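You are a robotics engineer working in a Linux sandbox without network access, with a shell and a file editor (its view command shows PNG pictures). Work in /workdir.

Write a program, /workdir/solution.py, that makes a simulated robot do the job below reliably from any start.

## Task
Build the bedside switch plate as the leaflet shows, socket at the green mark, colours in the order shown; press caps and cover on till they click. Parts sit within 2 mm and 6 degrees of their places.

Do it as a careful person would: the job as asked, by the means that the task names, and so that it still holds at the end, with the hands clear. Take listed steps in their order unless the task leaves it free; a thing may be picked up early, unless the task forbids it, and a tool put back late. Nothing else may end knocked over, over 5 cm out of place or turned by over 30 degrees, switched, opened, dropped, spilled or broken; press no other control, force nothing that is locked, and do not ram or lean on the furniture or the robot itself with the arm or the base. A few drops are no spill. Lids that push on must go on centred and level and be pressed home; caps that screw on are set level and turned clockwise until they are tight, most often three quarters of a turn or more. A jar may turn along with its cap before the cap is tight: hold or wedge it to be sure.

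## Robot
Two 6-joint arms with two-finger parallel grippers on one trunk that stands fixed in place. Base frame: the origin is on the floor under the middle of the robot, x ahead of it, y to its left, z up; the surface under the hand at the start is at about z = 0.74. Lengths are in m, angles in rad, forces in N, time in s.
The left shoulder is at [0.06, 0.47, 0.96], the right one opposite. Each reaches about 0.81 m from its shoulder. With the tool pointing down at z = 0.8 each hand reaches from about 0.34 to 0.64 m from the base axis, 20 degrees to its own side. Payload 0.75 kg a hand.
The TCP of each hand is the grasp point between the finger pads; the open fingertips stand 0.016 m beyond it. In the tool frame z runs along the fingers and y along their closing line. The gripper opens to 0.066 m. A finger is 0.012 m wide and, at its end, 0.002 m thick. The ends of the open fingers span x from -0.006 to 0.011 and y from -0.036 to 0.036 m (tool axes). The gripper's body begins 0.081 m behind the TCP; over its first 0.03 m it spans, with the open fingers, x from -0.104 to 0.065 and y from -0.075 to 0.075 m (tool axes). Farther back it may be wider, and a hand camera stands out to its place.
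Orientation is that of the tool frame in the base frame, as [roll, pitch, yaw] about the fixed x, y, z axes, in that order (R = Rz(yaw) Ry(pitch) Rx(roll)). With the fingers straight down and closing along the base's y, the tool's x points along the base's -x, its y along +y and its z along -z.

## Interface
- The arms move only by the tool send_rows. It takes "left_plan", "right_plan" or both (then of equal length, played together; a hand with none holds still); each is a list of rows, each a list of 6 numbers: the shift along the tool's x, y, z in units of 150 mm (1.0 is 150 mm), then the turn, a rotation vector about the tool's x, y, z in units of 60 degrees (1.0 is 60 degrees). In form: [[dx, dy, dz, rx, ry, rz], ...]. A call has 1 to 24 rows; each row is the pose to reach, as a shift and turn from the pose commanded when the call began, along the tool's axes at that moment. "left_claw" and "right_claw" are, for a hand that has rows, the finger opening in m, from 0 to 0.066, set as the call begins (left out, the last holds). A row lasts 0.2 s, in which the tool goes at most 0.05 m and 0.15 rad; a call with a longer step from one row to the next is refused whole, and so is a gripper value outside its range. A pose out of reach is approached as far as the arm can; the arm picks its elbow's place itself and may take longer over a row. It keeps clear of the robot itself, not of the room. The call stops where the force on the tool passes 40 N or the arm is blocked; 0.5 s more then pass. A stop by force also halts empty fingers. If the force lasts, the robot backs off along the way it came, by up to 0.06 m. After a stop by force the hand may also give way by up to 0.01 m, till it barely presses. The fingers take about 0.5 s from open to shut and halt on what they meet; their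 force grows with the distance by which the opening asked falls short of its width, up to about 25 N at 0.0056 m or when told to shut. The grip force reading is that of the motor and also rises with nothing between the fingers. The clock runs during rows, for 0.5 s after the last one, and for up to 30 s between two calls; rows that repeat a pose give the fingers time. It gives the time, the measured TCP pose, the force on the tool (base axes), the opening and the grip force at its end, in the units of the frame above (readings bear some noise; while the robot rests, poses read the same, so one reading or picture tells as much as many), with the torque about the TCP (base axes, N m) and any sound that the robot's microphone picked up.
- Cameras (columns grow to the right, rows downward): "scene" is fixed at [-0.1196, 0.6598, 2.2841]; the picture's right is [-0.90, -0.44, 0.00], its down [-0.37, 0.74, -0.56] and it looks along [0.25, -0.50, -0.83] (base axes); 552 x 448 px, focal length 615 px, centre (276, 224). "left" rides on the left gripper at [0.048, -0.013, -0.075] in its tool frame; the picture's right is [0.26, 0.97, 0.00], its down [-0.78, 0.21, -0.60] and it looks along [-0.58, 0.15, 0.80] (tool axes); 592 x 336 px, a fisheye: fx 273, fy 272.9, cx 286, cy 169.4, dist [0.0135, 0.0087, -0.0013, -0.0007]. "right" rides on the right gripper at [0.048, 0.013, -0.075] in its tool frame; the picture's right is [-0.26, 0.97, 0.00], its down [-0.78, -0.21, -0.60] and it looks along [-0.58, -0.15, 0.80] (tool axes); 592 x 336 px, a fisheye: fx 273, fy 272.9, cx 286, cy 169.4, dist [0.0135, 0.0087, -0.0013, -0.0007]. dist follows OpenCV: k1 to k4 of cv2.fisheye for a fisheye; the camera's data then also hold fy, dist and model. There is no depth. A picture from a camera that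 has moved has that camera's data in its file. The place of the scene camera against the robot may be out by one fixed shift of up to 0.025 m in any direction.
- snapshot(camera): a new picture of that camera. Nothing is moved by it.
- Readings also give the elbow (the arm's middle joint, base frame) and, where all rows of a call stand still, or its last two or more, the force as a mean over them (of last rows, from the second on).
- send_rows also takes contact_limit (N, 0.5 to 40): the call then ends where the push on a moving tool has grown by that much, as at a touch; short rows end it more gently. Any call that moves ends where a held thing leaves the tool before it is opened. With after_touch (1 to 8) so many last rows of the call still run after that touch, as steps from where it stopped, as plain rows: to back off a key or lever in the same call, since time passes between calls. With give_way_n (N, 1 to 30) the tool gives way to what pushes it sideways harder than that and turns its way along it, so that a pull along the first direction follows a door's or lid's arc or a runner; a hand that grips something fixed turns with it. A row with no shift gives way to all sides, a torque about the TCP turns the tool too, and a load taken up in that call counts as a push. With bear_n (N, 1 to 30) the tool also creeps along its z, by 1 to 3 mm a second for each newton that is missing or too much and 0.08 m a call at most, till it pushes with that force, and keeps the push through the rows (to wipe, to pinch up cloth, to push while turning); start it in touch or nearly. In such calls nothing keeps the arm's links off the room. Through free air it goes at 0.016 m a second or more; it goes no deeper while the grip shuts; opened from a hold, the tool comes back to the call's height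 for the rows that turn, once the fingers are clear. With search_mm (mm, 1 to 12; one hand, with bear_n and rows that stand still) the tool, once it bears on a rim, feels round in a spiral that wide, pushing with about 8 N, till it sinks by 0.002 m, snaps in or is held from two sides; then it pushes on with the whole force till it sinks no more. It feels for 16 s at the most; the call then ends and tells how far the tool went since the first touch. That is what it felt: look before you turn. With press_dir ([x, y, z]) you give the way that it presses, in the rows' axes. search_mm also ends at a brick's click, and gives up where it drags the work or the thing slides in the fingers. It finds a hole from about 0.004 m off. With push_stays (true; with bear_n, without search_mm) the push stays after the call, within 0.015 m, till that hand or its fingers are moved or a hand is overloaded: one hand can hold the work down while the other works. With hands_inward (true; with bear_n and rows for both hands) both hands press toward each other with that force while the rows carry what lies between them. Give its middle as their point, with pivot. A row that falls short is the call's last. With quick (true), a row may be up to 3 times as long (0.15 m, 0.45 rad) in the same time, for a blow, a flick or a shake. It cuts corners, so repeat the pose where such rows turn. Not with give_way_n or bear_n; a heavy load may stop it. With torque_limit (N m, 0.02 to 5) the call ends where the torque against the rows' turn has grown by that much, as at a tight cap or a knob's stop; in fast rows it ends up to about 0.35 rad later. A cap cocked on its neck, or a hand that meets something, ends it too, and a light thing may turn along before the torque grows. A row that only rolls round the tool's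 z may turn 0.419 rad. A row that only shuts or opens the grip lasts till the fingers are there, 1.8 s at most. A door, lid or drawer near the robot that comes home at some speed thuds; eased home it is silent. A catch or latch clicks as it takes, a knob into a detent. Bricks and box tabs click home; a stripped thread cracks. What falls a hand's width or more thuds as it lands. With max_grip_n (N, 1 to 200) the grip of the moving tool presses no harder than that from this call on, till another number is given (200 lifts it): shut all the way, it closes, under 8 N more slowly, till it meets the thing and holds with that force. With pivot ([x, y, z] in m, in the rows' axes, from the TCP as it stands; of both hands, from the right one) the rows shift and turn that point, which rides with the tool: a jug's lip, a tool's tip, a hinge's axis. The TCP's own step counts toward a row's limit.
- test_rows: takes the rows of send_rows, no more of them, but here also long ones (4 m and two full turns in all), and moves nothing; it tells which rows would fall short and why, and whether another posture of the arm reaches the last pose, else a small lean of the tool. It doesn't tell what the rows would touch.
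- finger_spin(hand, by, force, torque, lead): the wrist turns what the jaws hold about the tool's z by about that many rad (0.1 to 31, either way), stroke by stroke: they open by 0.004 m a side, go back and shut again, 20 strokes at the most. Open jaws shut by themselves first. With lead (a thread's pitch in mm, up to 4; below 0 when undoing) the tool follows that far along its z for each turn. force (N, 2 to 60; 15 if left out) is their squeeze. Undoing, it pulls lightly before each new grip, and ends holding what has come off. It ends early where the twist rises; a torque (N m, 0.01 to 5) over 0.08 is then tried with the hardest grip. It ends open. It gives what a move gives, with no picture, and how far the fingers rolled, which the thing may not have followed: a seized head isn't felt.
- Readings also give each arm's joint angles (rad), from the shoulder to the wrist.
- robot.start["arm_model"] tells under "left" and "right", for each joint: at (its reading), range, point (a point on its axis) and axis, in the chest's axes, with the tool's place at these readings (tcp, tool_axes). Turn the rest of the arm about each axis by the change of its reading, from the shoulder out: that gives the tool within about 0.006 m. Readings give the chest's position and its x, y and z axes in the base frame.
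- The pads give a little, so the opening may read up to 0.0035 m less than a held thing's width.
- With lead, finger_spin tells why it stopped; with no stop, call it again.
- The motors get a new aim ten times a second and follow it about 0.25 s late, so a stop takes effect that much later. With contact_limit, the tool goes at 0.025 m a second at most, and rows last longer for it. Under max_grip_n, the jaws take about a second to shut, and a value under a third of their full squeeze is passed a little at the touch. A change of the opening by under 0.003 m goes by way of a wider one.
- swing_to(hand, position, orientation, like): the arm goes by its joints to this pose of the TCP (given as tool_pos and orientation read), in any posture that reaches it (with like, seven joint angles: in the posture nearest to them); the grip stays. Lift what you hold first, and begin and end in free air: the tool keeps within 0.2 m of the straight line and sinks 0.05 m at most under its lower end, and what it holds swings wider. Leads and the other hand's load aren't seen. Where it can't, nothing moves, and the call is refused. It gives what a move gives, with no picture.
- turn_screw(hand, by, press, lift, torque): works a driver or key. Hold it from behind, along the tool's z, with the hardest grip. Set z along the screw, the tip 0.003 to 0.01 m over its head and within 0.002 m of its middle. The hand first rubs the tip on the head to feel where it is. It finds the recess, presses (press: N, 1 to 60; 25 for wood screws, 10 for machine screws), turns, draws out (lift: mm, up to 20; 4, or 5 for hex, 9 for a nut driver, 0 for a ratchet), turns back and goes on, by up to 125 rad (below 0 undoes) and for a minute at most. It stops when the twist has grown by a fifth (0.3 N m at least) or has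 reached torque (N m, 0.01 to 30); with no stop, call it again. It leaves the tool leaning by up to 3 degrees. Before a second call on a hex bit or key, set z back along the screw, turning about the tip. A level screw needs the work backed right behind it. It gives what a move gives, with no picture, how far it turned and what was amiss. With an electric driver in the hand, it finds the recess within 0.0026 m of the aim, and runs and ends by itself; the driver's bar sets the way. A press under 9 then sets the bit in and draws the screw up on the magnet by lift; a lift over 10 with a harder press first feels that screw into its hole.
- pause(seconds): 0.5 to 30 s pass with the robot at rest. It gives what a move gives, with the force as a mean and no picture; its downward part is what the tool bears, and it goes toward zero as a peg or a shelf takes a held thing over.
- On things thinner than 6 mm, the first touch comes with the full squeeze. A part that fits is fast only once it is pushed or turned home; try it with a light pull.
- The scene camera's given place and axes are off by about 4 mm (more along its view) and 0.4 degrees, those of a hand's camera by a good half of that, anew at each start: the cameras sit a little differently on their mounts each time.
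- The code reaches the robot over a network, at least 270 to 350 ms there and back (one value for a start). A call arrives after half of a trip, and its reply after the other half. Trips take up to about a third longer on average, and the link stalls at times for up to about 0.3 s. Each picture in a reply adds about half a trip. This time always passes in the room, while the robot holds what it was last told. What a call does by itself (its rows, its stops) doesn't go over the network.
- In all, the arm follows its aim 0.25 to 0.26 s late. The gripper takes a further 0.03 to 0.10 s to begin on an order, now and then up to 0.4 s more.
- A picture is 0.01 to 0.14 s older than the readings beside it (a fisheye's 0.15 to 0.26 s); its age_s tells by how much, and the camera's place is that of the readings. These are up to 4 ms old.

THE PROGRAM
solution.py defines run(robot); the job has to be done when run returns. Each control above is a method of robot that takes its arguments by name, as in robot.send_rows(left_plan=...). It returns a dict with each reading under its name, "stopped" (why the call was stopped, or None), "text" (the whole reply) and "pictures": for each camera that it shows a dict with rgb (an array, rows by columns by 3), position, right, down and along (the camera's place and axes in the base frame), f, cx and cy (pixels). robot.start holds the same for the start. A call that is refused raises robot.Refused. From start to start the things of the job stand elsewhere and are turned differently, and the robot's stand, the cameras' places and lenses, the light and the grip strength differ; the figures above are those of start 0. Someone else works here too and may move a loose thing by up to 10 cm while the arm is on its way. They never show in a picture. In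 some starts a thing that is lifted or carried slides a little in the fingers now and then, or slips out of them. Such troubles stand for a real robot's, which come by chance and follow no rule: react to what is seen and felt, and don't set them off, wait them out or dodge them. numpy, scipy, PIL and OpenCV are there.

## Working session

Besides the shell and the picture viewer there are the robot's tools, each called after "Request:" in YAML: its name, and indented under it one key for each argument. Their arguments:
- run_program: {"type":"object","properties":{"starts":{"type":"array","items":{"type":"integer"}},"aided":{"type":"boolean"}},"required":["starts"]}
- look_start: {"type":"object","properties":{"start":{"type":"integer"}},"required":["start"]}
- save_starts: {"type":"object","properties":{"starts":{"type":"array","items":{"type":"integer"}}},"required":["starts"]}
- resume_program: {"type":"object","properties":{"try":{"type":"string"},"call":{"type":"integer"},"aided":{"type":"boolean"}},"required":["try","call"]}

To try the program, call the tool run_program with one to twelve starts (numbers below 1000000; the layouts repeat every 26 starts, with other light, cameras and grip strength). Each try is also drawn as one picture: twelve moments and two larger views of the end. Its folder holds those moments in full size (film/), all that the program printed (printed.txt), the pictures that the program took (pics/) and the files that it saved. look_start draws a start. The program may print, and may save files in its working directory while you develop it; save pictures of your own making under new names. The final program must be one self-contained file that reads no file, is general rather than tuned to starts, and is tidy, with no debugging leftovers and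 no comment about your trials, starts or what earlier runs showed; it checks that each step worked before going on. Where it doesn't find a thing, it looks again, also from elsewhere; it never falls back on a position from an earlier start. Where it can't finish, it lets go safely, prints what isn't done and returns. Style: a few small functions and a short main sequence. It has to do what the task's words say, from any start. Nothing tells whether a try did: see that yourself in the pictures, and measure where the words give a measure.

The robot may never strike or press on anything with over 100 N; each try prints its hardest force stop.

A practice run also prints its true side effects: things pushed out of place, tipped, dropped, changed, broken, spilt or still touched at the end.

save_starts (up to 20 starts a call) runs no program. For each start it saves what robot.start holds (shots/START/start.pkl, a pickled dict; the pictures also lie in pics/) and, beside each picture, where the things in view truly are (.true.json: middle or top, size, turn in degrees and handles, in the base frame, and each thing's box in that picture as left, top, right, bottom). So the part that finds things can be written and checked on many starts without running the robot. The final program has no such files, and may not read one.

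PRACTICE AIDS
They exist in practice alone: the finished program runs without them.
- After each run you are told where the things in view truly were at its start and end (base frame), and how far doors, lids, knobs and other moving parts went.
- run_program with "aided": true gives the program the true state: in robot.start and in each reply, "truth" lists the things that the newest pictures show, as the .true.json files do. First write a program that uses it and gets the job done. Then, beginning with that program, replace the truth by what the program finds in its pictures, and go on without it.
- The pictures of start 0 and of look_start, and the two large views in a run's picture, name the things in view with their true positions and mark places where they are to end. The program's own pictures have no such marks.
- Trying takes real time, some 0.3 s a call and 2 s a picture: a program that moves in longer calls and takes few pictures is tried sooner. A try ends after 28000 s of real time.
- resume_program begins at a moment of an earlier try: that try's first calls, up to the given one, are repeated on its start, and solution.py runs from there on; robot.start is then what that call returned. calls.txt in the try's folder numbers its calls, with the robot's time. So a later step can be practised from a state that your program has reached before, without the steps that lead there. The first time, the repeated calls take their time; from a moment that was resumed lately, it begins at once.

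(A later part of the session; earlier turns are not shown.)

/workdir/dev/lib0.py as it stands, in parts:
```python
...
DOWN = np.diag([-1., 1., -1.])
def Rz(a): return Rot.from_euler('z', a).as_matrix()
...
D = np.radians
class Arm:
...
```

View /workdir/tmp/a.png

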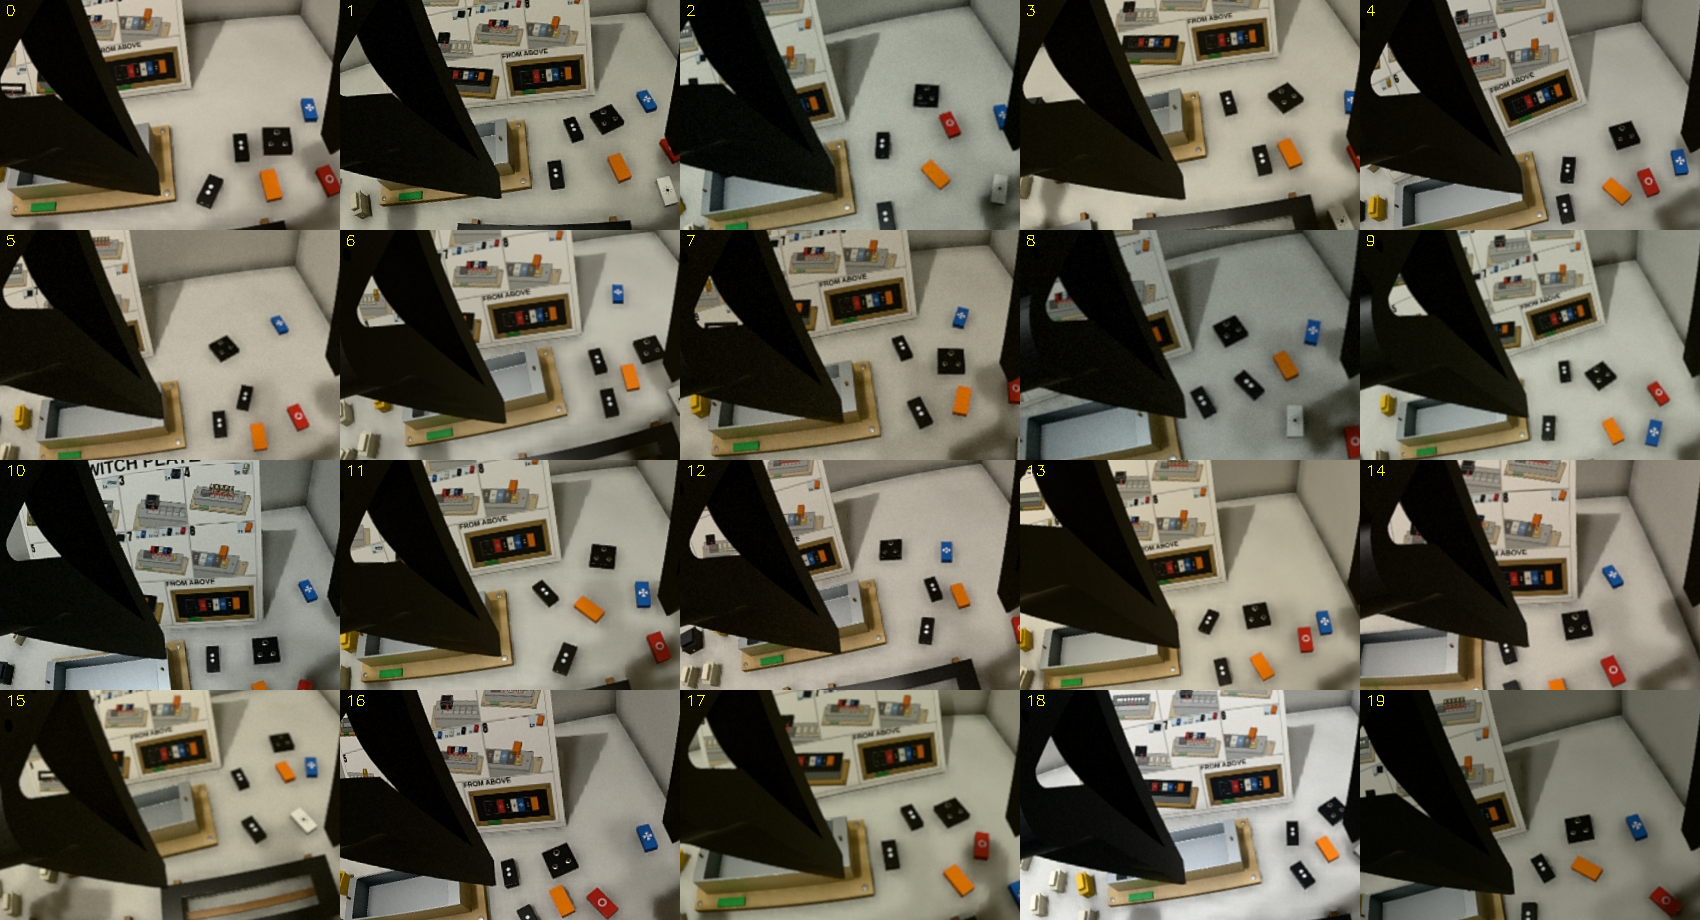

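```bash
cd /workdir; cat > dev/e2.py <<'E'
def run(robot):
    L, R = Arm(robot, 'left'), Arm(robot, 'right')
    log = []
    def go(A, p, Rm=None, tag='', **kw):
        r = A.go(p, Rm, **kw)
        log.append((A.side, tag, A.cp.copy(), A.cR.copy(), {k: v for k, v in r.items() if k != 'pictures'}))
        return r
    rng = np.random.default_rng(0)
    go(L, [0.35, 0.2, 0.98], DOWN)
    for i in range(25):
        p = np.array([0.42, -0.3, 0.92]) + rng.uniform(-1, 1, 3) * [0.09, 0.15, 0.05]
        go(R, p, Rot.from_rotvec(rng.normal(0, 0.1, 3)).as_matrix() @ Rz(rng.uniform(-1.2, 1.2)) @ DOWN, 'rand')
        if i % 5 == 0:
            go(R, p, None, 'hold'); go(R, p, None, 'hold', hold=10)
    for i in range(12):
        p = np.array([0.36, 0.15, 0.92]) + rng.uniform(-1, 1, 3) * [0.07, 0.07, 0.05]
        go(L, p, Rot.from_rotvec(rng.normal(0, 0.1, 3)).as_matrix() @ Rz(rng.uniform(-1.2, 1.2)) @ DOWN, 'rand')
    p = np.array([0.48, -0.2, 0.86])
    go(R, p, DOWN)
    go(R, p, Rz(D(90)) @ DOWN)
    for ax in range(3):
        for sg in (1, -1):
            for i in range(8):
                p[ax] += sg * 0.002
                go(R, p, None, 'small')
    pickle.dump(log, open('moves.pkl', 'wb'))
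    print(robot.test_rows(right_plan=[[0, 3, 0, 0, 0, 0]]))
    print(robot.test_rows(right_plan=[[0, -3, 0, 0, 0, 0]]))
    print(robot.pause(seconds=1)['text'])
E
cat dev/lib0.py dev/e2.py > solution.py
```

```text
(no output)
```

Request:
run_program:
  starts: [0,1]
  aided: true

```text
start 0: the program ran to its end; ended at 160 s after 101 calls; force stops 0; side effects: none; picture: runs/004_start0/film.png
truly, at the start (base frame, m): grid frame middle [0.321, -0.034, 0.754], turned -89.0 degrees; wide socket module middle [0.576, -0.003, 0.757], turned -110.0 degrees; pilot lamp module middle [0.507, -0.001, 0.757], turned -91.0 degrees; switch module middle [0.486, 0.063, 0.757], turned -85.0 degrees; switch module middle [0.423, 0.041, 0.757], turned -85.0 degrees; switch module middle [0.435, 0.176, 0.757], turned -83.0 degrees; switch module middle [0.366, 0.131, 0.757], turned -49.0 degrees; switch module middle [0.511, 0.136, 0.757], turned -89.0 degrees; socket face middle [0.488, -0.482, 0.746], turned -101.0 degrees; orange lens middle [0.42, -0.453, 0.746], turned -91.0 degrees; red rocker middle [0.407, -0.535, 0.746], turned -84.0 degrees; black rocker middle [0.488, -0.427, 0.746], turned -97.0 degrees; white rocker middle [0.263, -0.499, 0.746], turned -116.0 degrees; blue rocker middle [0.536, -0.553, 0.746], turned -100.0 degrees; black rocker middle [0.428, -0.372, 0.746], turned -124.0 degrees; cover plate middle [0.324, -0.332, 0.757], turned -92.0 degrees
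truly, at the end (base frame, m): grid frame middle [0.321, -0.034, 0.754], turned -89.0 degrees; wide socket module middle [0.576, -0.003, 0.757], turned -110.0 degrees; pilot lamp module middle [0.507, -0.001, 0.757], turned -91.0 degrees; switch module middle [0.486, 0.063, 0.757], turned -85.0 degrees; switch module middle [0.423, 0.041, 0.757], turned -85.0 degrees; switch module middle [0.435, 0.176, 0.757], turned -83.0 degrees; switch module middle [0.366, 0.131, 0.757], turned -49.0 degrees; switch module middle [0.511, 0.136, 0.757], turned -89.0 degrees; socket face middle [0.488, -0.482, 0.746], turned -101.0 degrees; orange lens middle [0.42, -0.453, 0.746], turned -91.0 degrees; red rocker middle [0.407, -0.535, 0.746], turned -84.0 degrees; black rocker middle [0.488, -0.427, 0.746], turned -97.0 degrees; white rocker middle [0.263, -0.499, 0.746], turned -116.0 degrees; black rocker middle [0.428, -0.372, 0.746], turned -124.0 degrees; cover plate middle [0.324, -0.332, 0.757], turned -92.0 degrees; frame rest middle [0.324, -0.332, 0.746], turned -92.0 degrees
e': [0.423, 0.041, 0.757], 'size': [0.022, 0.044, 0.035], 'yaw': -85.0, 'tilt': 0, 'foot_top_z': [0.74, 0.775]}, {'name': 'switch module', 'centre': [0.435, 0.176, 0.757], 'size': [0.022, 0.044, 0.035], 'yaw': -83.0, 'tilt': 0, 'foot_top_z': [0.74, 0.775]}, {'name': 'switch module', 'centre': [0.366, 0.131, 0.757], 'size': [0.022, 0.044, 0.035], 'yaw': -49.0, 'tilt': 0, 'foot_top_z': [0.74, 0.775]}, {'name': 'switch module', 'centre': [0.511, 0.136, 0.757], 'size': [0.022, 0.044, 0.035], 'yaw': -89.0, 'tilt': 0, 'foot_top_z': [0.74, 0.775]}, {'name': 'socket face', 'centre': [0.488, -0.482, 0.746], 'size': [0.043, 0.044, 0.012], 'yaw': -101.0, 'tilt': 0, 'foot_top_z': [0.74, 0.752]}, {'name': 'orange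 lens', 'centre': [0.42, -0.453, 0.746], 'size': [0.021, 0.044, 0.012], 'yaw': -91.0, 'tilt': 0, 'foot_top_z': [0.74, 0.752]}, {'name': 'red rocker', 'centre': [0.407, -0.535, 0.746], 'size': [0.021, 0.044, 0.012], 'yaw': -84.0, 'tilt': 0, 'foot_top_z': [0.74, 0.752]}, {'name': 'black rocker', 'centre': [0.488, -0.427, 0.746], 'size': [0.021, 0.044, 0.012], 'yaw': -97.0, 'tilt': 0, 'foot_top_z': [0.74, 0.752]}, {'name': 'white rocker', 'centre': [0.263, -0.499, 0.746], 'size': [0.021, 0.044, 0.012], 'yaw': -116.0, 'tilt': 0, 'foot_top_z': [0.74, 0.752]}, {'name': 'blue rocker', 'centre': [0.536, -0.553, 0.746], 'size': [0.021, 0.044, 0.012], 'yaw': -100.0, 'tilt': 0, 'foot_top_z': [0.74, 0.752]}, {'name': 'black rocker', 'centre': [0.428, -0.372, 0.746], 'size': [0.021, 0.044, 0.012], 'yaw': -124.0, 'tilt': 0, 'foot_top_z': [0.74, 0.752]}, {'name': 'cover plate', 'centre': [0.324, -0.332, 0.757], 'size': [0.24, 0.09, 0.01], 'yaw': -92.0, 'tilt': 0, 'foot_top_z': [0.752, 0.762]}], 'pictures': {}}
t: 159.5
left_tool_pos: [0.4139, 0.0932, 0.942]
left_orientation: [3.03, -0.023, -2.498]
left_contact_force: [-1.2, 0.5, 0.6]
left_mean force: [-1.5, 1.2, 0.33]
left_moment: [0.0, -0.05, -0.02]
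left_opening: 0.066
left_grasp_force: 0.1
left_joint angles: [0.813, 0.705, 0.0, 0.897, 0.01, 1.653, 1.456]
left_elbow: [0.225, 0.296, 1.1501]
right_tool_pos: [0.4799, -0.2016, 0.8556]
right_orientation: [3.131, -0.009, -1.573]
right_contact_force: [0.8, 0.2, 0.8]
right_mean force: [1.4, 1.08, 1.01]
right_moment: [-0.21, 0.3, -0.04]
right_opening: 0.066
right_grasp_force: 0.1
right_joint angles: [0.571, 0.623, 0.0, 1.337, -0.003, 1.196, -0.998]
right_elbow: [0.2479, -0.349, 1.1688]
chest position: [-0.0, -0.0, 0.96]
chest axes: [[1.0, 0.0, 0.0], [0.0, 1.0, 0.0], [0.0, 0.0, 1.0]]

start 1: the program ran to its end; ended at 171 s after 101 calls; force stops 0; side effects: none; picture: runs/004_start1/film.png
truly, at the start (base frame, m): grid frame middle [0.286, -0.048, 0.754], turned -90.0 degrees; wide socket module middle [0.635, 0.041, 0.757], turned -108.0 degrees; pilot lamp module middle [0.546, 0.045, 0.757], turned -122.0 degrees; switch module middle [0.423, -0.013, 0.757], turned -72.0 degrees; switch module middle [0.466, 0.081, 0.757], turned -94.0 degrees; switch module middle [0.403, 0.099, 0.757], turned -95.0 degrees; switch module middle [0.435, 0.174, 0.757], turned -99.0 degrees; switch module middle [0.508, 0.19, 0.757], turned -88.0 degrees; socket face middle [0.522, -0.464, 0.746], turned -73.0 degrees; orange lens middle [0.428, -0.46, 0.746], turned -81.0 degrees; red rocker middle [0.44, -0.552, 0.746], turned -78.0 degrees; black rocker middle [0.513, -0.404, 0.746], turned -80.0 degrees; white rocker middle [0.373, -0.519, 0.746], turned -90.0 degrees; blue rocker middle [0.546, -0.545, 0.746], turned -83.0 degrees; black rocker middle [0.437, -0.364, 0.746], turned -92.0 degrees; cover plate middle [0.315, -0.326, 0.757], turned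 -99.0 degrees
truly, at the end (base frame, m): grid frame middle [0.286, -0.048, 0.754], turned -90.0 degrees; wide socket module middle [0.635, 0.041, 0.757], turned -108.0 degrees; pilot lamp module middle [0.546, 0.045, 0.757], turned -122.0 degrees; switch module middle [0.423, -0.013, 0.757], turned -72.0 degrees; switch module middle [0.466, 0.081, 0.757], turned -94.0 degrees; switch module middle [0.403, 0.099, 0.757], turned -95.0 degrees; switch module middle [0.435, 0.174, 0.757], turned -99.0 degrees; switch module middle [0.508, 0.19, 0.757], turned -88.0 degrees; socket face middle [0.522, -0.464, 0.746], turned -73.0 degrees; orange lens middle [0.428, -0.46, 0.746], turned -81.0 degrees; red rocker middle [0.44, -0.552, 0.746], turned -78.0 degrees; black rocker middle [0.513, -0.404, 0.746], turned -80.0 degrees; white rocker middle [0.373, -0.519, 0.746], turned -90.0 degrees; blue rocker middle [0.546, -0.545, 0.746], turned -83.0 degrees; black rocker middle [0.437, -0.364, 0.746], turned -92.0 degrees; cover plate middle [0.315, -0.326, 0.757], turned -99.0 degrees
.466, 0.081, 0.757], 'size': [0.022, 0.044, 0.035], 'yaw': -94.0, 'tilt': 0, 'foot_top_z': [0.74, 0.775]}, {'name': 'switch module', 'centre': [0.403, 0.099, 0.757], 'size': [0.022, 0.044, 0.035], 'yaw': -95.0, 'tilt': 0, 'foot_top_z': [0.74, 0.775]}, {'name': 'switch module', 'centre': [0.435, 0.174, 0.757], 'size': [0.022, 0.044, 0.035], 'yaw': -99.0, 'tilt': 0, 'foot_top_z': [0.74, 0.775]}, {'name': 'switch module', 'centre': [0.508, 0.19, 0.757], 'size': [0.022, 0.044, 0.035], 'yaw': -88.0, 'tilt': 0, 'foot_top_z': [0.74, 0.775]}, {'name': 'socket face', 'centre': [0.522, -0.464, 0.746], 'size': [0.043, 0.044, 0.012], 'yaw': -73.0, 'tilt': 0, 'foot_top_z': [0.74, 0.752]}, {'name': 'orange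 lens', 'centre': [0.428, -0.46, 0.746], 'size': [0.021, 0.044, 0.012], 'yaw': -81.0, 'tilt': 0, 'foot_top_z': [0.74, 0.752]}, {'name': 'red rocker', 'centre': [0.44, -0.552, 0.746], 'size': [0.021, 0.044, 0.012], 'yaw': -78.0, 'tilt': 0, 'foot_top_z': [0.74, 0.752]}, {'name': 'black rocker', 'centre': [0.513, -0.404, 0.746], 'size': [0.021, 0.044, 0.012], 'yaw': -80.0, 'tilt': 0, 'foot_top_z': [0.74, 0.752]}, {'name': 'white rocker', 'centre': [0.373, -0.519, 0.746], 'size': [0.021, 0.044, 0.012], 'yaw': -90.0, 'tilt': 0, 'foot_top_z': [0.74, 0.752]}, {'name': 'blue rocker', 'centre': [0.546, -0.545, 0.746], 'size': [0.021, 0.044, 0.012], 'yaw': -83.0, 'tilt': 0, 'foot_top_z': [0.74, 0.752]}, {'name': 'black rocker', 'centre': [0.437, -0.364, 0.746], 'size': [0.021, 0.044, 0.012], 'yaw': -92.0, 'tilt': 0, 'foot_top_z': [0.74, 0.752]}, {'name': 'cover plate', 'centre': [0.315, -0.326, 0.757], 'size': [0.24, 0.09, 0.01], 'yaw': -99.0, 'tilt': 0, 'foot_top_z': [0.752, 0.762]}], 'pictures': {}}
t: 170.6
left_tool_pos: [0.4124, 0.0913, 0.9435]
left_orientation: [3.031, -0.025, -2.497]
left_contact_force: [-0.9, 0.4, 1.3]
left_mean force: [-1.32, 1.48, 0.63]
left_moment: [-0.01, -0.04, 0.01]
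left_opening: 0.066
left_grasp_force: 0.1
left_joint angles: [0.817, 0.705, 0.0, 0.892, 0.012, 1.656, 1.459]
left_elbow: [0.2242, 0.2952, 1.1501]
right_tool_pos: [0.4798, -0.2007, 0.8552]
right_orientation: [3.13, -0.009, -1.571]
right_contact_force: [5.6, 4.1, 1.2]
right_mean force: [6.21, 3.76, 1.29]
right_moment: [-0.16, 0.18, 0.0]
right_opening: 0.066
right_grasp_force: 0.1
right_joint angles: [0.571, 0.627, 0.0, 1.333, -0.002, 1.197, -1.0]
right_elbow: [0.2477, -0.3491, 1.1682]
chest position: [0.0001, 0.0003, 0.9601]
chest axes: [[1.0, 0.0, 0.0], [0.0, 1.0, 0.0], [0.0, 0.0, 1.0]]
```

```bash
cd /workdir; grep -o "^{'stopped.\{0,900\}" runs/004_start0/printed.txt | cut -c1-700; cat > dev/kin.py <<'E'
import numpy as np
from scipy.spatial.transform import Rotation as Rot
np.set_printoptions(precision=4, suppress=True, linewidth=220)
IDX=[0,1,3,4,5,6]
class Kin:
    def __init__(s,m,chest=np.array([0,0,.96])):
        s.at=np.array(m['at'])[IDX]; s.pt=np.array(m['point'])[IDX]+chest; s.ax=np.array(m['axis'])[IDX]
        s.ax/=np.linalg.norm(s.ax,axis=1)[:,None]
        s.p0=np.array(m['tcp'])+chest; s.R0=Rot.from_matrix(np.array(m['tool_axes']).T).as_matrix()
    def fk(s,q):
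        R=np.eye(3);t=np.zeros(3);A=[];P=[]
        for a,p,d in zip(s.ax,s.pt,q-s.at):
            A.append(R@a);P.append(R@p+t)
            r=Rot.from_rotvec(a*d).as_matrix()
            t=t+R@(p-r@p);R=R@r
        p=R@s.p0+t;A=np.array(A)
        return p,R@s.R0,np.vstack([np.cross(A,p-np.array(P)).T,A.T])
    def ik(s,p,R,q):
        q=np.array(q)
        for i in range(10):
            a,B,J=s.fk(q)
            q=q+np.linalg.solve(J,np.r_[p-a,Rot.from_matrix(R@B.T).as_rotvec()])
        return q
E
cat > tmp/an.py <<'E'
import sys;sys.path.insert(0,'dev')
from kin import *
import pickle
for st in (0,):
  S=pickle.load(open(f'shots/{st}/start.pkl','rb'))
  K={k:Kin(m) for k,m in S['arm_model'].items()}
  log=pickle.load(open(f'runs/004_start{st}/moves.pkl','rb'))
  last={k:K[k].at for k in K}
  for side,tag,cp,cR,r in log:
    q=np.array(r[side+'_joint angles'])[IDX];p=np.array(r[side+'_tool_pos']);R=Rot.from_euler('xyz',r[side+'_orientation']).as_matrix()
    a,B,J=K[side].fk(q)
    qm=K[side].ik(p,R,q);qc=K[side].ik(cp,cR,q)
    tau=J.T@np.r_[r[side+'_contact_force'],r[side+'_moment']]
    f=lambda v,n=1:' '.join(f'{x:5.{n}f}' for x in v)
    print(side[0],tag[:1],'|',f((a-p)*1e3) if tag=='rand' else f((p-cp)*1e3),'|',f(np.clip((qm-last[side])*1e3,-99,99),0),'|',f((qc-qm)*1e3),'|',f(tau),'|',r['t'])
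    last[side]=qm
E
python3 tmp/an.py
```

```text
{'stopped': None, 'text': 'every row is in reach', 'every row is in reach': '', 'truth': [{'name': 'grid frame', 'centre': [0.321, -0.034, 0.754], 'size': [0.23, 0.08, 0.005], 'yaw': -89.0, 'tilt': 0, 'foot_top_z': [0.752, 0.757]}, {'name': 'wide socket module', 'centre': [0.576, -0.003, 0.757], 'size': [0.044, 0.044, 0.035], 'yaw': -110.0, 'tilt': 0, 'foot_top_z': [0.74, 0.775]}, {'name': 'pilot lamp module', 'centre': [0.507, -0.001, 0.757], 'size': [0.022, 0.044, 0.035], 'yaw': -91.0, 'tilt': 0, 'foot_top_z': [0.74, 0.775]}, {'name': 'switch module', 'centre': [0.486, 0.063, 0.757], 'size': [0.022, 0.044, 0.035], 'yaw': -85.0, 'tilt': 0, 'foot_top_z': [0.74, 0.775]}, {'name': 'switch modu
{'stopped': None, 'text': 'right hand would fall short: row 1 (row 1: the arm is stretched; short by 0.338 m and 0.0 rad; no clear posture reaches the last pose from here)', 'right hand would fall short': 'row 1 (row 1: the arm is stretched; short by 0.338 m and 0.0 rad; no clear posture reaches the last pose from here)', 'truth': [{'name': 'grid frame', 'centre': [0.321, -0.034, 0.754], 'size': [0.23, 0.08, 0.005], 'yaw': -89.0, 'tilt': 0, 'foot_top_z': [0.752, 0.757]}, {'name': 'wide socket module', 'centre': [0.576, -0.003, 0.757], 'size': [0.044, 0.044, 0.035], 'yaw': -110.0, 'tilt': 0, 'foot_top_z': [0.74, 0.775]}, {'name': 'pilot lamp module', 'centre': [0.507, -0.001, 0.757], 'size': 
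l  |   0.1  -0.7  -6.1 |   -99   -99    99     5   -99   -99 |   1.6 -15.5   0.1  -5.5   1.3   6.5 |   0.2  -0.7  -4.6   0.0  -2.6  -0.0 | 2.1
r r |   0.2   0.4   0.5 |   -36    99   -99    -5   -99   -99 |  -1.1   3.8   6.7  -0.3 -18.0  -6.5 |  -0.1   0.7   3.7   0.1   2.4   0.1 | 3.9
r h |   0.2   0.7   1.9 |     1     5    -2    -2    -4     3 |  -2.3  -0.7   8.8   2.1 -13.5  -9.1 |  -0.0   0.5   3.6   0.2   2.4   0.1 | 4.8
r h |   1.3   0.7   2.3 |    -1     1    -3     0     0    -1 |  -1.6  -1.9  12.1   2.0 -13.6  -8.3 |  -0.0   0.3   2.7   0.1   1.9   0.1 | 7.8
r r |   0.0   0.1  -0.2 |    99    71   -99   -47    99    99 |   1.7   3.1   0.9   1.7  -4.4   5.3 |  -0.1   1.2   4.2  -0.0   2.3  -0.0 | 11.1
r r |   0.2  -0.9   0.0 |   -99   -64    99    24   -60   -99 |  -5.5 -30.3  11.5   2.1  -7.5  -8.1 |   0.1   0.1  -4.0  -0.1  -2.6   0.0 | 12.5
r r |   0.2  -0.1   0.1 |    99   -99    99    99   -99   -99 |  -1.3 -21.0  14.4  13.9 -14.7 -12.3 |  -0.3  -0.1  -3.5  -0.2  -1.9  -0.0 | 16.5
r r |   0.3   0.0   0.1 |   -92    99   -99   -99    99    99 |  -2.9  11.7 -17.2   2.3   4.8   6.8 |   0.0   1.4   4.4   0.1   2.4   0.0 | 18.7
r r |  -0.6  -0.2  -0.6 |   -99   -99    99    99    77    99 |  -8.4 -26.3  11.1   8.5  -3.7  -5.9 |  -0.1   0.1  -3.7   0.1  -2.6  -0.0 | 20.6
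r h |   0.5   1.6  -6.6 |    -0    -4     4     0    -1     1 |  -8.0 -22.8   6.9   8.3  -2.9  -7.3 |  -0.1   0.2  -3.9   0.1  -2.6  -0.1 | 21.6
r h |   0.2   1.4  -6.6 |    -0    -1     2     0    -1     1 |  -7.8 -21.6   5.3   8.2  -2.4  -8.0 |  -0.1   0.0  -3.0   0.1  -1.9  -0.0 | 24.6
r r |   0.1  -0.3   0.1 |   -87    99   -74   -99   -42    99 |  -5.5  13.4 -11.9  -2.1  -6.0   4.3 |  -0.2   0.9   3.8   0.1   2.5   0.0 | 25.9
r r |  -0.2  -0.0  -0.4 |    99    99   -99    30    13    99 |   2.6   8.5 -21.6   5.6  10.6   2.1 |   0.8   1.6   4.6   0.1   2.8  -0.0 | 27.5
r r |   0.0  -0.5  -0.6 |    99   -99    99   -99   -99    99 |   1.9 -35.9   8.5   1.8   0.1   3.7 |  -0.1  -0.1  -4.2  -0.1  -2.7   0.0 | 28.9
r r |  -0.2   0.2  -0.1 |   -99   -99    70    99    99   -99 |  -9.5 -35.6   4.5   9.4   8.3 -15.5 |  -0.1   2.2   1.2  -0.3  -0.5   0.0 | 30.5
r r |   0.0   0.3   0.5 |    99    99   -99   -99    99   -99 |   1.2   1.1  -5.7   1.1   2.6  -9.3 |   0.2   1.2   4.4   0.0   3.0   0.0 | 33.9
r h |  -0.0  -0.2  -0.7 |     2     3    -6    -1     4    -4 |  -0.4  -1.8   0.4   1.9  -1.0  -5.2 |   0.2   1.9   4.9   0.0   3.0   0.0 | 34.9
r h |   0.2   0.1  -0.6 |     0     1    -3     0     1     0 |  -0.7  -3.0   3.0   1.9  -2.3  -5.5 |   0.0   1.0   3.6  -0.0   2.4   0.0 | 37.9
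r r |  -0.2   0.4   0.4 |   -11   -99    99   -92   -99    99 |  -0.3 -31.9   9.8  -0.4  -8.8   7.0 |  -0.2  -0.4  -4.3  -0.0  -2.5   0.0 | 39.5
r r |  -0.1   0.2   0.4 |    -5    99   -99    99   -84    99 |  -1.6   4.3  -8.1   5.3  -5.7   2.5 |  -0.5   0.8   3.8  -0.4   2.7  -0.0 | 42.6
r r |   0.2  -0.2  -0.5 |   -11    99   -99    -8    99   -99 |   0.1  -4.3   5.1   6.7  -1.4  -7.9 |   0.5   2.8   5.6   0.1   4.3   0.0 | 46.0
r r |  -0.3   0.0   0.0 |   -99   -99    99    29   -99    99 |   2.0 -20.4   2.7  -1.1  -3.1   9.4 |  -0.4  -0.3  -4.1  -0.1  -2.3  -0.0 | 48.5
r r |  -0.0  -0.3  -0.2 |   -23    99   -99   -99    99    99 |  -2.3   5.8  -6.2  -9.4   4.0   6.1 |  -0.3   1.2   4.3   0.4   2.3  -0.0 | 50.9
r h |  -0.9   2.4   0.6 |    -1     1    -3     0     2     1 |  -1.6   4.5  -3.5  -9.6   2.4   5.1 |  -0.4   0.7   3.9   0.4   2.3   0.0 | 51.9
r h |  -0.3   2.4   0.9 |     1     2    -4    -2     3     3 |  -2.2   2.1   1.0  -7.8  -0.9   2.3 |  -0.2   0.1   2.7   0.4   1.7   0.0 | 54.9
r r |  -0.1   0.3   0.2 |    99    46   -99    99    99   -99 |   4.7  10.6 -14.0   6.8   6.7  -6.5 |   0.1   1.1   4.4  -0.0   2.6   0.0 | 57.0
r r |  -0.2  -0.0   0.2 |    99   -34    99   -77   -99    99 |   6.2 -26.3  -2.7  -1.3  -0.4   6.5 |   0.1  -0.5  -3.9  -0.1  -2.4  -0.0 | 58.6
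r r |  -0.1  -0.1  -0.1 |   -99   -99    99   -11   -99   -99 |  -9.9 -16.0  -0.3   0.7   1.0 -11.7 |   0.1  -0.3  -3.5  -0.1  -1.8   0.1 | 60.6
r r |   0.2   0.1   0.3 |    99    99   -99    99    99   -99 |   0.6   8.2  -2.7  10.3  -3.0 -11.6 |   0.2   1.0   4.0  -0.3   2.2   0.0 | 63.0
r r |   0.3   0.1   0.1 |   -99    -6    96   -99   -99    71 |  -1.2  -5.7  -0.3  -3.6 -12.5   4.6 |  -0.0   0.5   2.1   0.1   1.5   0.0 | 65.0
r h |  -2.5  -0.0  -2.3 |    -2    -0     0     0    -2    -1 |   1.2  -5.3  -0.4  -4.0 -10.5   5.2 |   0.3   1.1   2.8   0.1   1.7   0.0 | 66.0
r h |  -2.0  -0.3  -2.1 |    -1    -0    -0     0    -1    -1 |   2.2  -5.1  -0.0  -4.4  -9.0   6.3 |  -0.1   0.4   1.6  -0.0   1.2   0.0 | 69.0
r r |  -0.1  -0.1  -0.4 |   -99   -35    97    67   -99   -99 |  -3.4 -25.4   6.4   5.0  -6.3 -10.8 |  -0.3  -0.3  -4.4   0.0  -2.6  -0.0 | 70.8
r r |   0.3   0.1   0.5 |    99    -2   -99   -81    99    99 |   5.7   4.4  -6.7  -5.6   4.5   8.1 |  -0.1   1.0   4.1   0.0   2.3   0.0 | 72.6
r r |   0.2  -0.4  -0.1 |    99    99   -99    22    99    99 |   4.7  -0.2  -1.1   8.7  -0.6   3.7 |   0.5   2.2   5.0  -0.1   3.4  -0.0 | 74.6
r r |   0.2  -0.4   0.4 |    99   -99    99    27   -99   -99 |   2.4 -32.6   5.1  11.9  -4.0 -10.2 |  -0.0  -0.1  -4.1   0.1  -2.7   0.0 | 76.2
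l r |  -0.2   0.5  -0.4 |   -39    99   -57   -99   -99    99 |   1.2  14.0  -7.3 -21.4  -2.3  16.6 |  -0.4   1.1   4.5   0.3   3.0  -0.0 | 77.8
l r |   0.1   0.5  -0.3 |    99    99   -99    99    99   -99 |   2.3  24.6 -23.0  -6.2  10.3  -0.8 |   0.1   1.7   5.3  -0.2   3.1   0.0 | 80.5
l r |   0.3   0.4   0.1 |   -76   -99    99    99   -99    99 |  -2.7 -15.3   3.5  -7.2  -7.4   9.7 |  -0.1  -0.0  -4.5   0.3  -2.8  -0.0 | 83.5
l r |  -0.3   0.1  -0.3 |   -67    77   -99   -99    99   -99 |   2.4  17.8 -19.3 -14.9  11.4   0.1 |   0.4   1.7   5.2   0.1   3.0   0.1 | 85.1
l r |   0.1  -0.1   0.1 |    -7   -99    99   -17   -99    99 |   0.5 -17.2   0.6 -16.5   4.3  17.1 |   0.0  -0.4  -4.4   0.2  -2.5   0.0 | 86.5
l r |  -0.2   0.0   0.1 |    99   -94   -99    30    99    99 |   6.3 -10.7 -11.2  -4.1   3.4  13.5 |  -0.0   2.3   1.7  -0.3  -0.3  -0.1 | 88.3
l r |   0.0  -0.2  -0.4 |    99    99   -99   -99    99   -99 |   5.7  14.4  -8.9  -9.2  -0.6   0.1 |  -0.9   1.7   5.2   0.2   3.6   0.0 | 92.1
l r |   0.1   0.3   0.1 |   -99   -93   -32    92   -29   -99 |  -9.5 -16.2 -16.1  -2.2   3.2  -7.4 |  -0.3   2.8   1.9  -0.0  -0.1   0.0 | 93.5
l r |   0.4   0.2  -0.1 |    78   -34     1   -99   -15    99 |   5.6   6.5 -21.0  -8.4  15.6   7.7 |  -0.7   2.5   4.2   0.2   1.9   0.0 | 97.2
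l r |  -0.2   0.1   0.1 |   -99     3   -19    87    49   -99 |   0.6   2.0  -9.0  -8.6   5.0  -0.9 |  -0.0   2.4   4.3   0.2   2.0  -0.0 | 100.8
l r |   0.0   0.8  -0.6 |    43    99   -74   -87    11    99 |   7.3  14.0  -4.9 -10.7   3.4  10.2 |  -1.1   1.9   5.4   0.2   3.3  -0.0 | 102.6
l r |  -0.4  -0.3   0.2 |   -30    92   -99    99    99    99 |   2.1  13.0 -10.4  -4.6   3.3  10.6 |   0.5   2.9   6.1   0.0   4.3  -0.0 | 104.8
r  |  -2.3   0.1   2.6 |   -99    99   -99   -85    70    99 |  -3.2   9.1  -7.0   1.4  -3.0   2.8 |  -0.1   1.1   4.5   0.1   2.8   0.0 | 106.4
r  |  -0.2  -0.6  -0.1 |    -3     9    -7    -2    -0   -99 |   0.1  -0.5   0.5   1.8  -3.0  -5.7 |   0.3   0.4   2.5   0.2   1.8   0.0 | 109.6
r s |  -1.4  -0.2   0.3 |    -0     1    -3    -0    -0    -3 |  -2.0   4.3  -6.7   2.2   1.8  -5.0 |   0.1   1.7   5.1   0.2   3.1   0.1 | 110.6
r s |  -0.5   0.2   0.2 |    -2     9   -16     0     7    -2 |  -1.7   0.9  -1.0   2.1  -0.6  -4.7 |   0.2   1.3   4.6   0.2   2.8   0.1 | 111.6
r s |  -0.7  -0.7  -0.2 |    -3     4    -6    -0     2    -2 |  -0.4   2.6  -5.4   2.1   2.2  -4.3 |   0.2   1.7   5.1   0.2   3.0   0.0 | 112.6
r s |  -1.3  -0.3   0.1 |    -1     4    -9     0     5    -1 |  -1.7   4.0  -6.9   2.1   2.3  -5.6 |   0.1   1.9   5.3   0.2   3.1   0.1 | 113.6
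r s |  -0.9  -0.4  -0.7 |    -3     8   -11     0     3    -3 |  -1.1   2.0  -6.2   2.1   3.6  -5.0 |   0.1   1.3   4.8   0.1   3.0   0.1 | 114.5
r s |  -0.7  -0.7  -0.3 |    -3     6   -12     1     7    -4 |  -0.1   1.9  -4.5   1.5   1.0  -2.8 |   0.8   1.6   4.6   0.3   2.8   0.0 | 115.5
r s |  -1.3  -0.3   0.1 |    -0     3    -7    -1     2     0 |  -1.8   4.7  -8.2   2.7   3.8  -5.0 |   0.4   1.3   4.8   0.2   3.0   0.0 | 116.5
r s |  -0.6  -0.2  -0.7 |    -3     9   -14     0     5    -3 |  -1.3   1.5  -5.2   2.7   4.0  -4.4 |   0.5   1.7   5.1   0.3   3.1   0.0 | 117.5
r s |   1.5  -0.3  -0.8 |    -0     0    -0    -0    -0    -0 |   1.1  -4.7   5.7   2.7  -0.7  -2.1 |  -0.4  -0.8  -0.6  -0.1  -0.1  -0.0 | 118.5
r s |   2.7  -0.9  -1.8 |    -0     0     3     1    -0    -1 |   3.6 -10.7  13.0   1.8  -5.2   0.8 |  -0.3  -1.9  -3.0  -0.1  -1.5   0.0 | 119.5
r s |   1.6  -1.7  -5.1 |     2    -1    13     0    -4    -0 |   4.0 -15.8  10.5   1.5  -5.7   3.2 |  -0.2  -1.5  -2.9  -0.1  -1.4  -0.0 | 120.5
r s |   1.7  -2.2  -7.3 |     1     1     6    -1    -1     4 |   4.6 -22.5  14.6   2.2  -9.5   1.6 |  -0.4  -1.2  -3.4  -0.1  -2.0  -0.0 | 121.5
r s |   0.6  -1.9  -9.7 |     3    -1    10     1    -3     2 |   3.3 -27.7  15.2   1.5 -11.6   1.4 |  -0.0  -1.0  -3.9   0.0  -2.4  -0.0 | 122.5
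r s |  -1.0  -3.4 -14.1 |     2    -2    19    -1   -10     3 |   3.7 -31.8   6.6   2.5  -6.6   0.4 |  -0.4  -0.6  -5.0  -0.1  -3.4  -0.0 | 123.4
r s |  -0.5  -3.4 -15.3 |     2    -0     5    -0    -1     2 |   4.3 -37.3  12.1   2.5 -10.2   0.8 |  -0.2  -0.2  -4.6  -0.1  -3.3   0.0 | 124.5
r s |  -1.2  -3.0 -14.4 |     3    -9    13     2    -5     0 |   3.5 -34.1   9.3   0.7  -9.5   2.8 |  -0.1  -0.3  -4.6  -0.0  -3.3   0.0 | 125.5
r s |  -2.1  -3.9 -14.4 |     3    -1     1     0    -0     3 |   4.1 -29.9   1.8   0.6  -6.2   3.4 |  -0.1   1.7  -0.5   0.0  -1.1   0.0 | 126.5
r s |  -2.5  -4.6 -13.9 |     3    -1     0    -2    -2     4 |   4.2 -25.1  -5.0   2.2  -1.7   2.9 |   0.1   3.0   2.7   0.2   0.6   0.0 | 127.5
r s |  -1.8  -3.6 -11.8 |     4    -0    -7     0     0     4 |   3.3 -21.0  -4.7   2.0   1.1   2.2 |  -0.2   2.4   2.9  -0.0   1.1  -0.0 | 128.5
r s |  -0.5  -3.4  -9.0 |     2     0   -11     0     6     2 |   4.5 -17.7  -0.5   1.6  -1.5   3.6 |  -0.6   2.3   3.4  -0.2   1.4  -0.0 | 129.4
r s |   0.2  -3.1  -6.6 |     3     1   -10    -1     6     4 |   4.5 -14.8   3.1   2.4  -4.8   3.3 |  -0.2   2.7   4.3  -0.0   1.9  -0.0 | 130.4
r s |  -0.3  -2.8  -5.1 |     5    -2    -2    -0    -1     7 |   3.2  -8.9  -2.2   2.9  -1.0  -0.1 |  -0.3   2.6   4.2  -0.1   1.9  -0.0 | 131.4
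r s |   0.4  -2.4  -3.0 |     3     1    -8     2     3     1 |   4.0  -5.6  -0.7   1.1  -1.2   2.4 |  -0.2   2.1   4.8  -0.0   2.6  -0.0 | 132.4
r s |   0.8  -1.6  -1.1 |     5     1    -9    -1     4     5 |   2.5  -3.1   1.6   2.6  -2.1   0.4 |  -0.6   1.6   4.5  -0.2   2.7   0.0 | 133.4
r s |   1.0   0.7  -0.9 |     0     0    -1    -1     0     1 |  -1.2  -7.3   9.9   3.2  -5.4  -3.5 |  -0.1  -0.6  -0.9  -0.0  -0.5   0.0 | 134.4
r s |   1.3   0.6  -1.7 |    -4    -1     5    -0    -2    -4 |  -0.8  -9.9  11.8   3.5  -6.0  -3.3 |   0.1  -1.9  -3.0   0.1  -1.4   0.0 | 135.3
r s |  -0.1   0.2  -4.7 |    -3     1     9     1    -2    -3 |  -1.5 -14.6   9.5   2.9  -7.1  -3.8 |   0.1  -1.3  -3.0   0.1  -1.5   0.0 | 136.3
r s |   0.3  -0.1  -6.0 |    -4     0     4    -1    -2    -4 |  -0.8 -18.8  12.4   3.5  -8.5  -3.3 |   0.1  -1.8  -3.7   0.1  -1.9   0.0 | 137.3
r s |  -0.5   0.5  -7.2 |    -2    -1     6     1    -2    -1 |  -2.4 -21.3  12.6   2.6  -9.3  -5.6 |   0.4  -1.0  -3.6   0.2  -2.2   0.0 | 138.3
r s |  -1.2  -0.9  -9.8 |    -5     0     9    -0    -2    -5 |  -0.8 -25.2  10.1   2.8 -10.1  -4.2 |  -0.2  -1.0  -4.3  -0.0  -2.7   0.0 | 139.3
r s |  -1.7  -0.7 -11.5 |    -2    -1     8    -1    -5    -1 |  -2.2 -27.8   8.7   4.1  -7.9  -6.1 |   0.3  -1.0  -4.4   0.1  -2.8   0.0 | 140.3
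r s |  -1.0  -0.7 -12.8 |    -4     0     4    -0    -5    -4 |  -1.5 -31.6  10.8   4.2  -6.2  -5.4 |   0.1  -0.8  -4.4   0.1  -2.8   0.0 | 141.3
r s |  -1.0  -1.0 -14.8 |    -1    -1     1    -0    -0    -0 |  -1.0 -33.7   7.4   4.2  -0.7  -5.0 |   0.1  -0.4  -4.4   0.1  -3.2   0.1 | 142.3
r s |  -1.1  -1.2 -16.7 |    -1    -0    -0     2     1    -3 |   0.0 -36.4   5.2   2.2   2.9  -2.2 |   0.1   0.6  -2.6   0.0  -2.6   0.0 | 143.3
r s |  -1.8  -1.8 -17.4 |    -0    -3     1    -1     5     1 |   0.0 -35.9   1.9   2.8   3.1  -3.4 |   0.4   1.5  -2.1   0.2  -2.6   0.0 | 144.3
r s |  -2.4  -2.2 -18.5 |     0    -2     0    -1     4    -0 |  -0.2 -36.7  -0.8   3.5   3.8  -3.0 |  -0.1   1.6  -1.6   0.0  -2.2   0.0 | 145.3
r s |  -2.7  -2.6 -18.8 |    -1    -3    -0     1     4     0 |   0.4 -35.9  -3.4   2.9   4.7  -3.2 |   0.8   2.2  -0.3   0.3  -1.5  -0.0 | 146.2
r s |  -2.6  -2.5 -18.4 |    -0    -4    -1     1     3    -1 |   0.8 -34.2  -4.9   1.6   6.5  -2.3 |  -0.2   1.7  -1.0  -0.1  -1.8   0.0 | 147.2
r s |  -3.2  -2.9 -18.8 |     1    -4     1    -2     4     1 |   0.1 -32.8  -8.8   3.4   7.9  -3.6 |  -0.1   2.0  -0.9  -0.0  -1.9   0.0 | 148.2
r s |  -3.5  -3.4 -19.9 |    -0    -1    -2    -0     6    -0 |   0.6 -34.8  -9.4   3.5   6.8  -3.2 |  -0.3   3.3   2.1  -0.1  -0.1   0.0 | 149.2
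r s |  -3.3  -3.3 -17.5 |    -1    -1    -1     2    -0    -2 |   1.3 -31.8  -6.1   1.8   1.7  -0.8 |   0.1   1.8  -0.7   0.1  -1.2   0.0 | 150.2
r s |  -2.8  -2.7 -15.4 |     0    -0    -0     0    -3     0 |   0.9 -29.2  -3.1   1.7  -0.3  -1.2 |  -0.4  -0.6  -4.8  -0.1  -3.3   0.0 | 151.2
r s |  -2.6  -2.6 -13.3 |     0    -1     1    -1    -2     2 |   0.5 -26.2  -1.0   2.8  -3.8  -2.9 |   0.0  -0.2  -3.2   0.1  -2.2   0.1 | 152.2
r s |  -1.8  -2.3 -11.2 |    -0    -1     1     0    -5    -2 |   1.0 -23.0   0.8   2.5  -3.8  -1.3 |   0.1  -0.3  -2.5   0.1  -1.6   0.0 | 153.2
r s |  -0.9  -1.8  -9.3 |     0     0     0    -1    -6     1 |   0.7 -20.4   3.1   3.6  -3.4  -1.9 |   0.0  -0.9  -3.5  -0.0  -2.1  -0.0 | 154.2
r s |  -0.6  -1.9  -7.3 |    -1    -1     2     1    -4    -1 |   1.5 -16.6   3.5   2.9  -4.8  -0.9 |   0.2  -0.8  -2.3   0.1  -1.2   0.1 | 155.2
r s |  -0.5  -1.8  -6.3 |    -0    -0     4     1    -6     1 |   1.6 -13.9   2.3   2.3  -3.6  -1.5 |   0.3  -2.0  -4.0   0.1  -2.0   0.0 | 156.1
r s |  -0.2  -1.6  -4.4 |     0     1    -1    -1    -1     0 |   1.4 -12.1   5.8   2.9  -8.1  -1.9 |   0.1  -0.4  -0.4   0.1   0.1   0.0 | 157.1
```

```bash
cd /workdir; cat > tmp/an.py <<'E'
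import sys;sys.path.insert(0,'dev')
from kin import *
import pickle,cv2
from scipy.optimize import least_squares
def plot(series,fn,W=1500,H=150):
    M=np.full((H*len(series),W,3),255,np.uint8)
    for i,(nm,ys) in enumerate(series):
        lo=min(min(y) for y in ys);hi=max(max(y) for y in ys)
        Y=lambda v:int(i*H+5+(H-10)*(hi-v)/(hi-lo))
        cv2.line(M,(0,Y(0)),(W,Y(0)),(180,180,180));cv2.line(M,(0,i*H),(W,i*H),(0,0,0))
        for y,c in zip(ys,[(255,0,0),(0,0,255),(0,160,0)]):
            P=np.array([(int(10+k*(W-20)/len(y)),Y(v)) for k,v in enumerate(y)])
            cv2.polylines(M,[P],False,c)
            for p in P: cv2.circle(M,tuple(map(int,p)),2,c,-1)
        cv2.putText(M,f'{nm} [{lo:.1f},{hi:.1f}]',(5,i*H+15),0,0.45,(0,0,0))
    cv2.imwrite(fn,M)
if __name__=='__main__':
 for st in (1,0):
  S=pickle.load(open(f'shots/{st}/start.pkl','rb'))
  log=pickle.load(open(f'runs/004_start{st}/moves.pkl','rb'))
  for side in ('left','right'):
    K=Kin(S['arm_model'][side])
    L=[l for l in log if l[0]==side]
    p0=np.array(S[side+'_tool_pos']);R0=Rot.from_euler('xyz',S[side+'_orientation']).as_matrix()
    Q=np.array([np.array(l[4][side+'_joint angles'])[IDX] for l in L])
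    dQ=np.diff(np.vstack([K.at,Q]),axis=0)
    def err(x):
        A=Rot.from_rotvec(x[3:6]).as_matrix()
        return np.array([K.ik(p0+x[:3]+A@(l[2]-p0),A@l[3],q)-q for l,q in zip(L,Q)])
    w=Rot.from_matrix(np.diag([-1.,1,-1])@R0.T).as_rotvec()
    def res(x):
        e=err(x)-np.sign(dQ)*x[6:12]-np.r_[0,x[12:14],0,0,0]
        return np.r_[(e*(abs(dQ)>0.02)).ravel(),x[:3]*.1]
    o=least_squares(res,np.r_[0,0,0,w,np.zeros(8)],max_nfev=5)
    print(st,side,o.x*1e3,w*1e3,np.std(o.fun[:-3].reshape(-1,6),axis=0)*1e3)
  e=err(o.x)
  Qp=np.array([K.ik(np.array(l[4][side+'_tool_pos']),Rot.from_euler('xyz',l[4][side+'_orientation']).as_matrix(),q) for l,q in zip(L,Q)])
  print(np.std(Qp-Q,axis=0)*1e3)
 plot([(f'j{j}',[e[:,j]*1e3,np.clip(dQ[:,j]*1e3,-15,15),(Qp-Q)[:,j]*1e3]) for j in range(6)],'tmp/a.png')
E
python3 tmp/an.py
```

```text
1 left [  0.7255  -1.1403  14.2044 -26.4295 -11.6188   0.6258   3.396   17.6145  10.1014   3.697    4.8999   6.5944 -16.77   -10.4059] [-13.5982  -6.9891   1.6402] [1.208  5.4374 3.2648 2.8409 3.6049 3.1243]
1 right [ -0.2077  -0.0007   2.8638   2.6071  -6.5656  -0.9728   3.2963  17.715    8.8092   3.3374   4.2056   6.2561 -18.7862  -4.9044] [ 3.5982 -6.9971 -1.6052] [1.1541 1.9945 3.4901 1.3695 2.0465 1.8953]
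[0.7503 0.7802 1.1106 0.7359 1.1284 1.0193]
0 left [  0.1551  -0.4372   9.5486 -19.0019  -5.2189  -0.2082   3.8843  14.0394   7.9616   3.9952   3.4931   5.8259 -10.9616  -7.4611] [-13.5982  -6.9891   1.6402] [2.8769 5.7702 4.3307 2.1197 3.8476 2.8816]
0 right [  0.4808   0.2022   3.2799   1.2575 -10.3463  -0.3764   3.553   16.8905   6.7618   4.464    4.2354   6.8762 -17.1726  -6.6129] [-0.5855 -9.0005 -1.59  ] [1.4445 2.7711 3.6715 1.4558 2.7423 1.8444]
[0.6404 0.7186 1.1016 0.8681 0.9722 1.0015]
```

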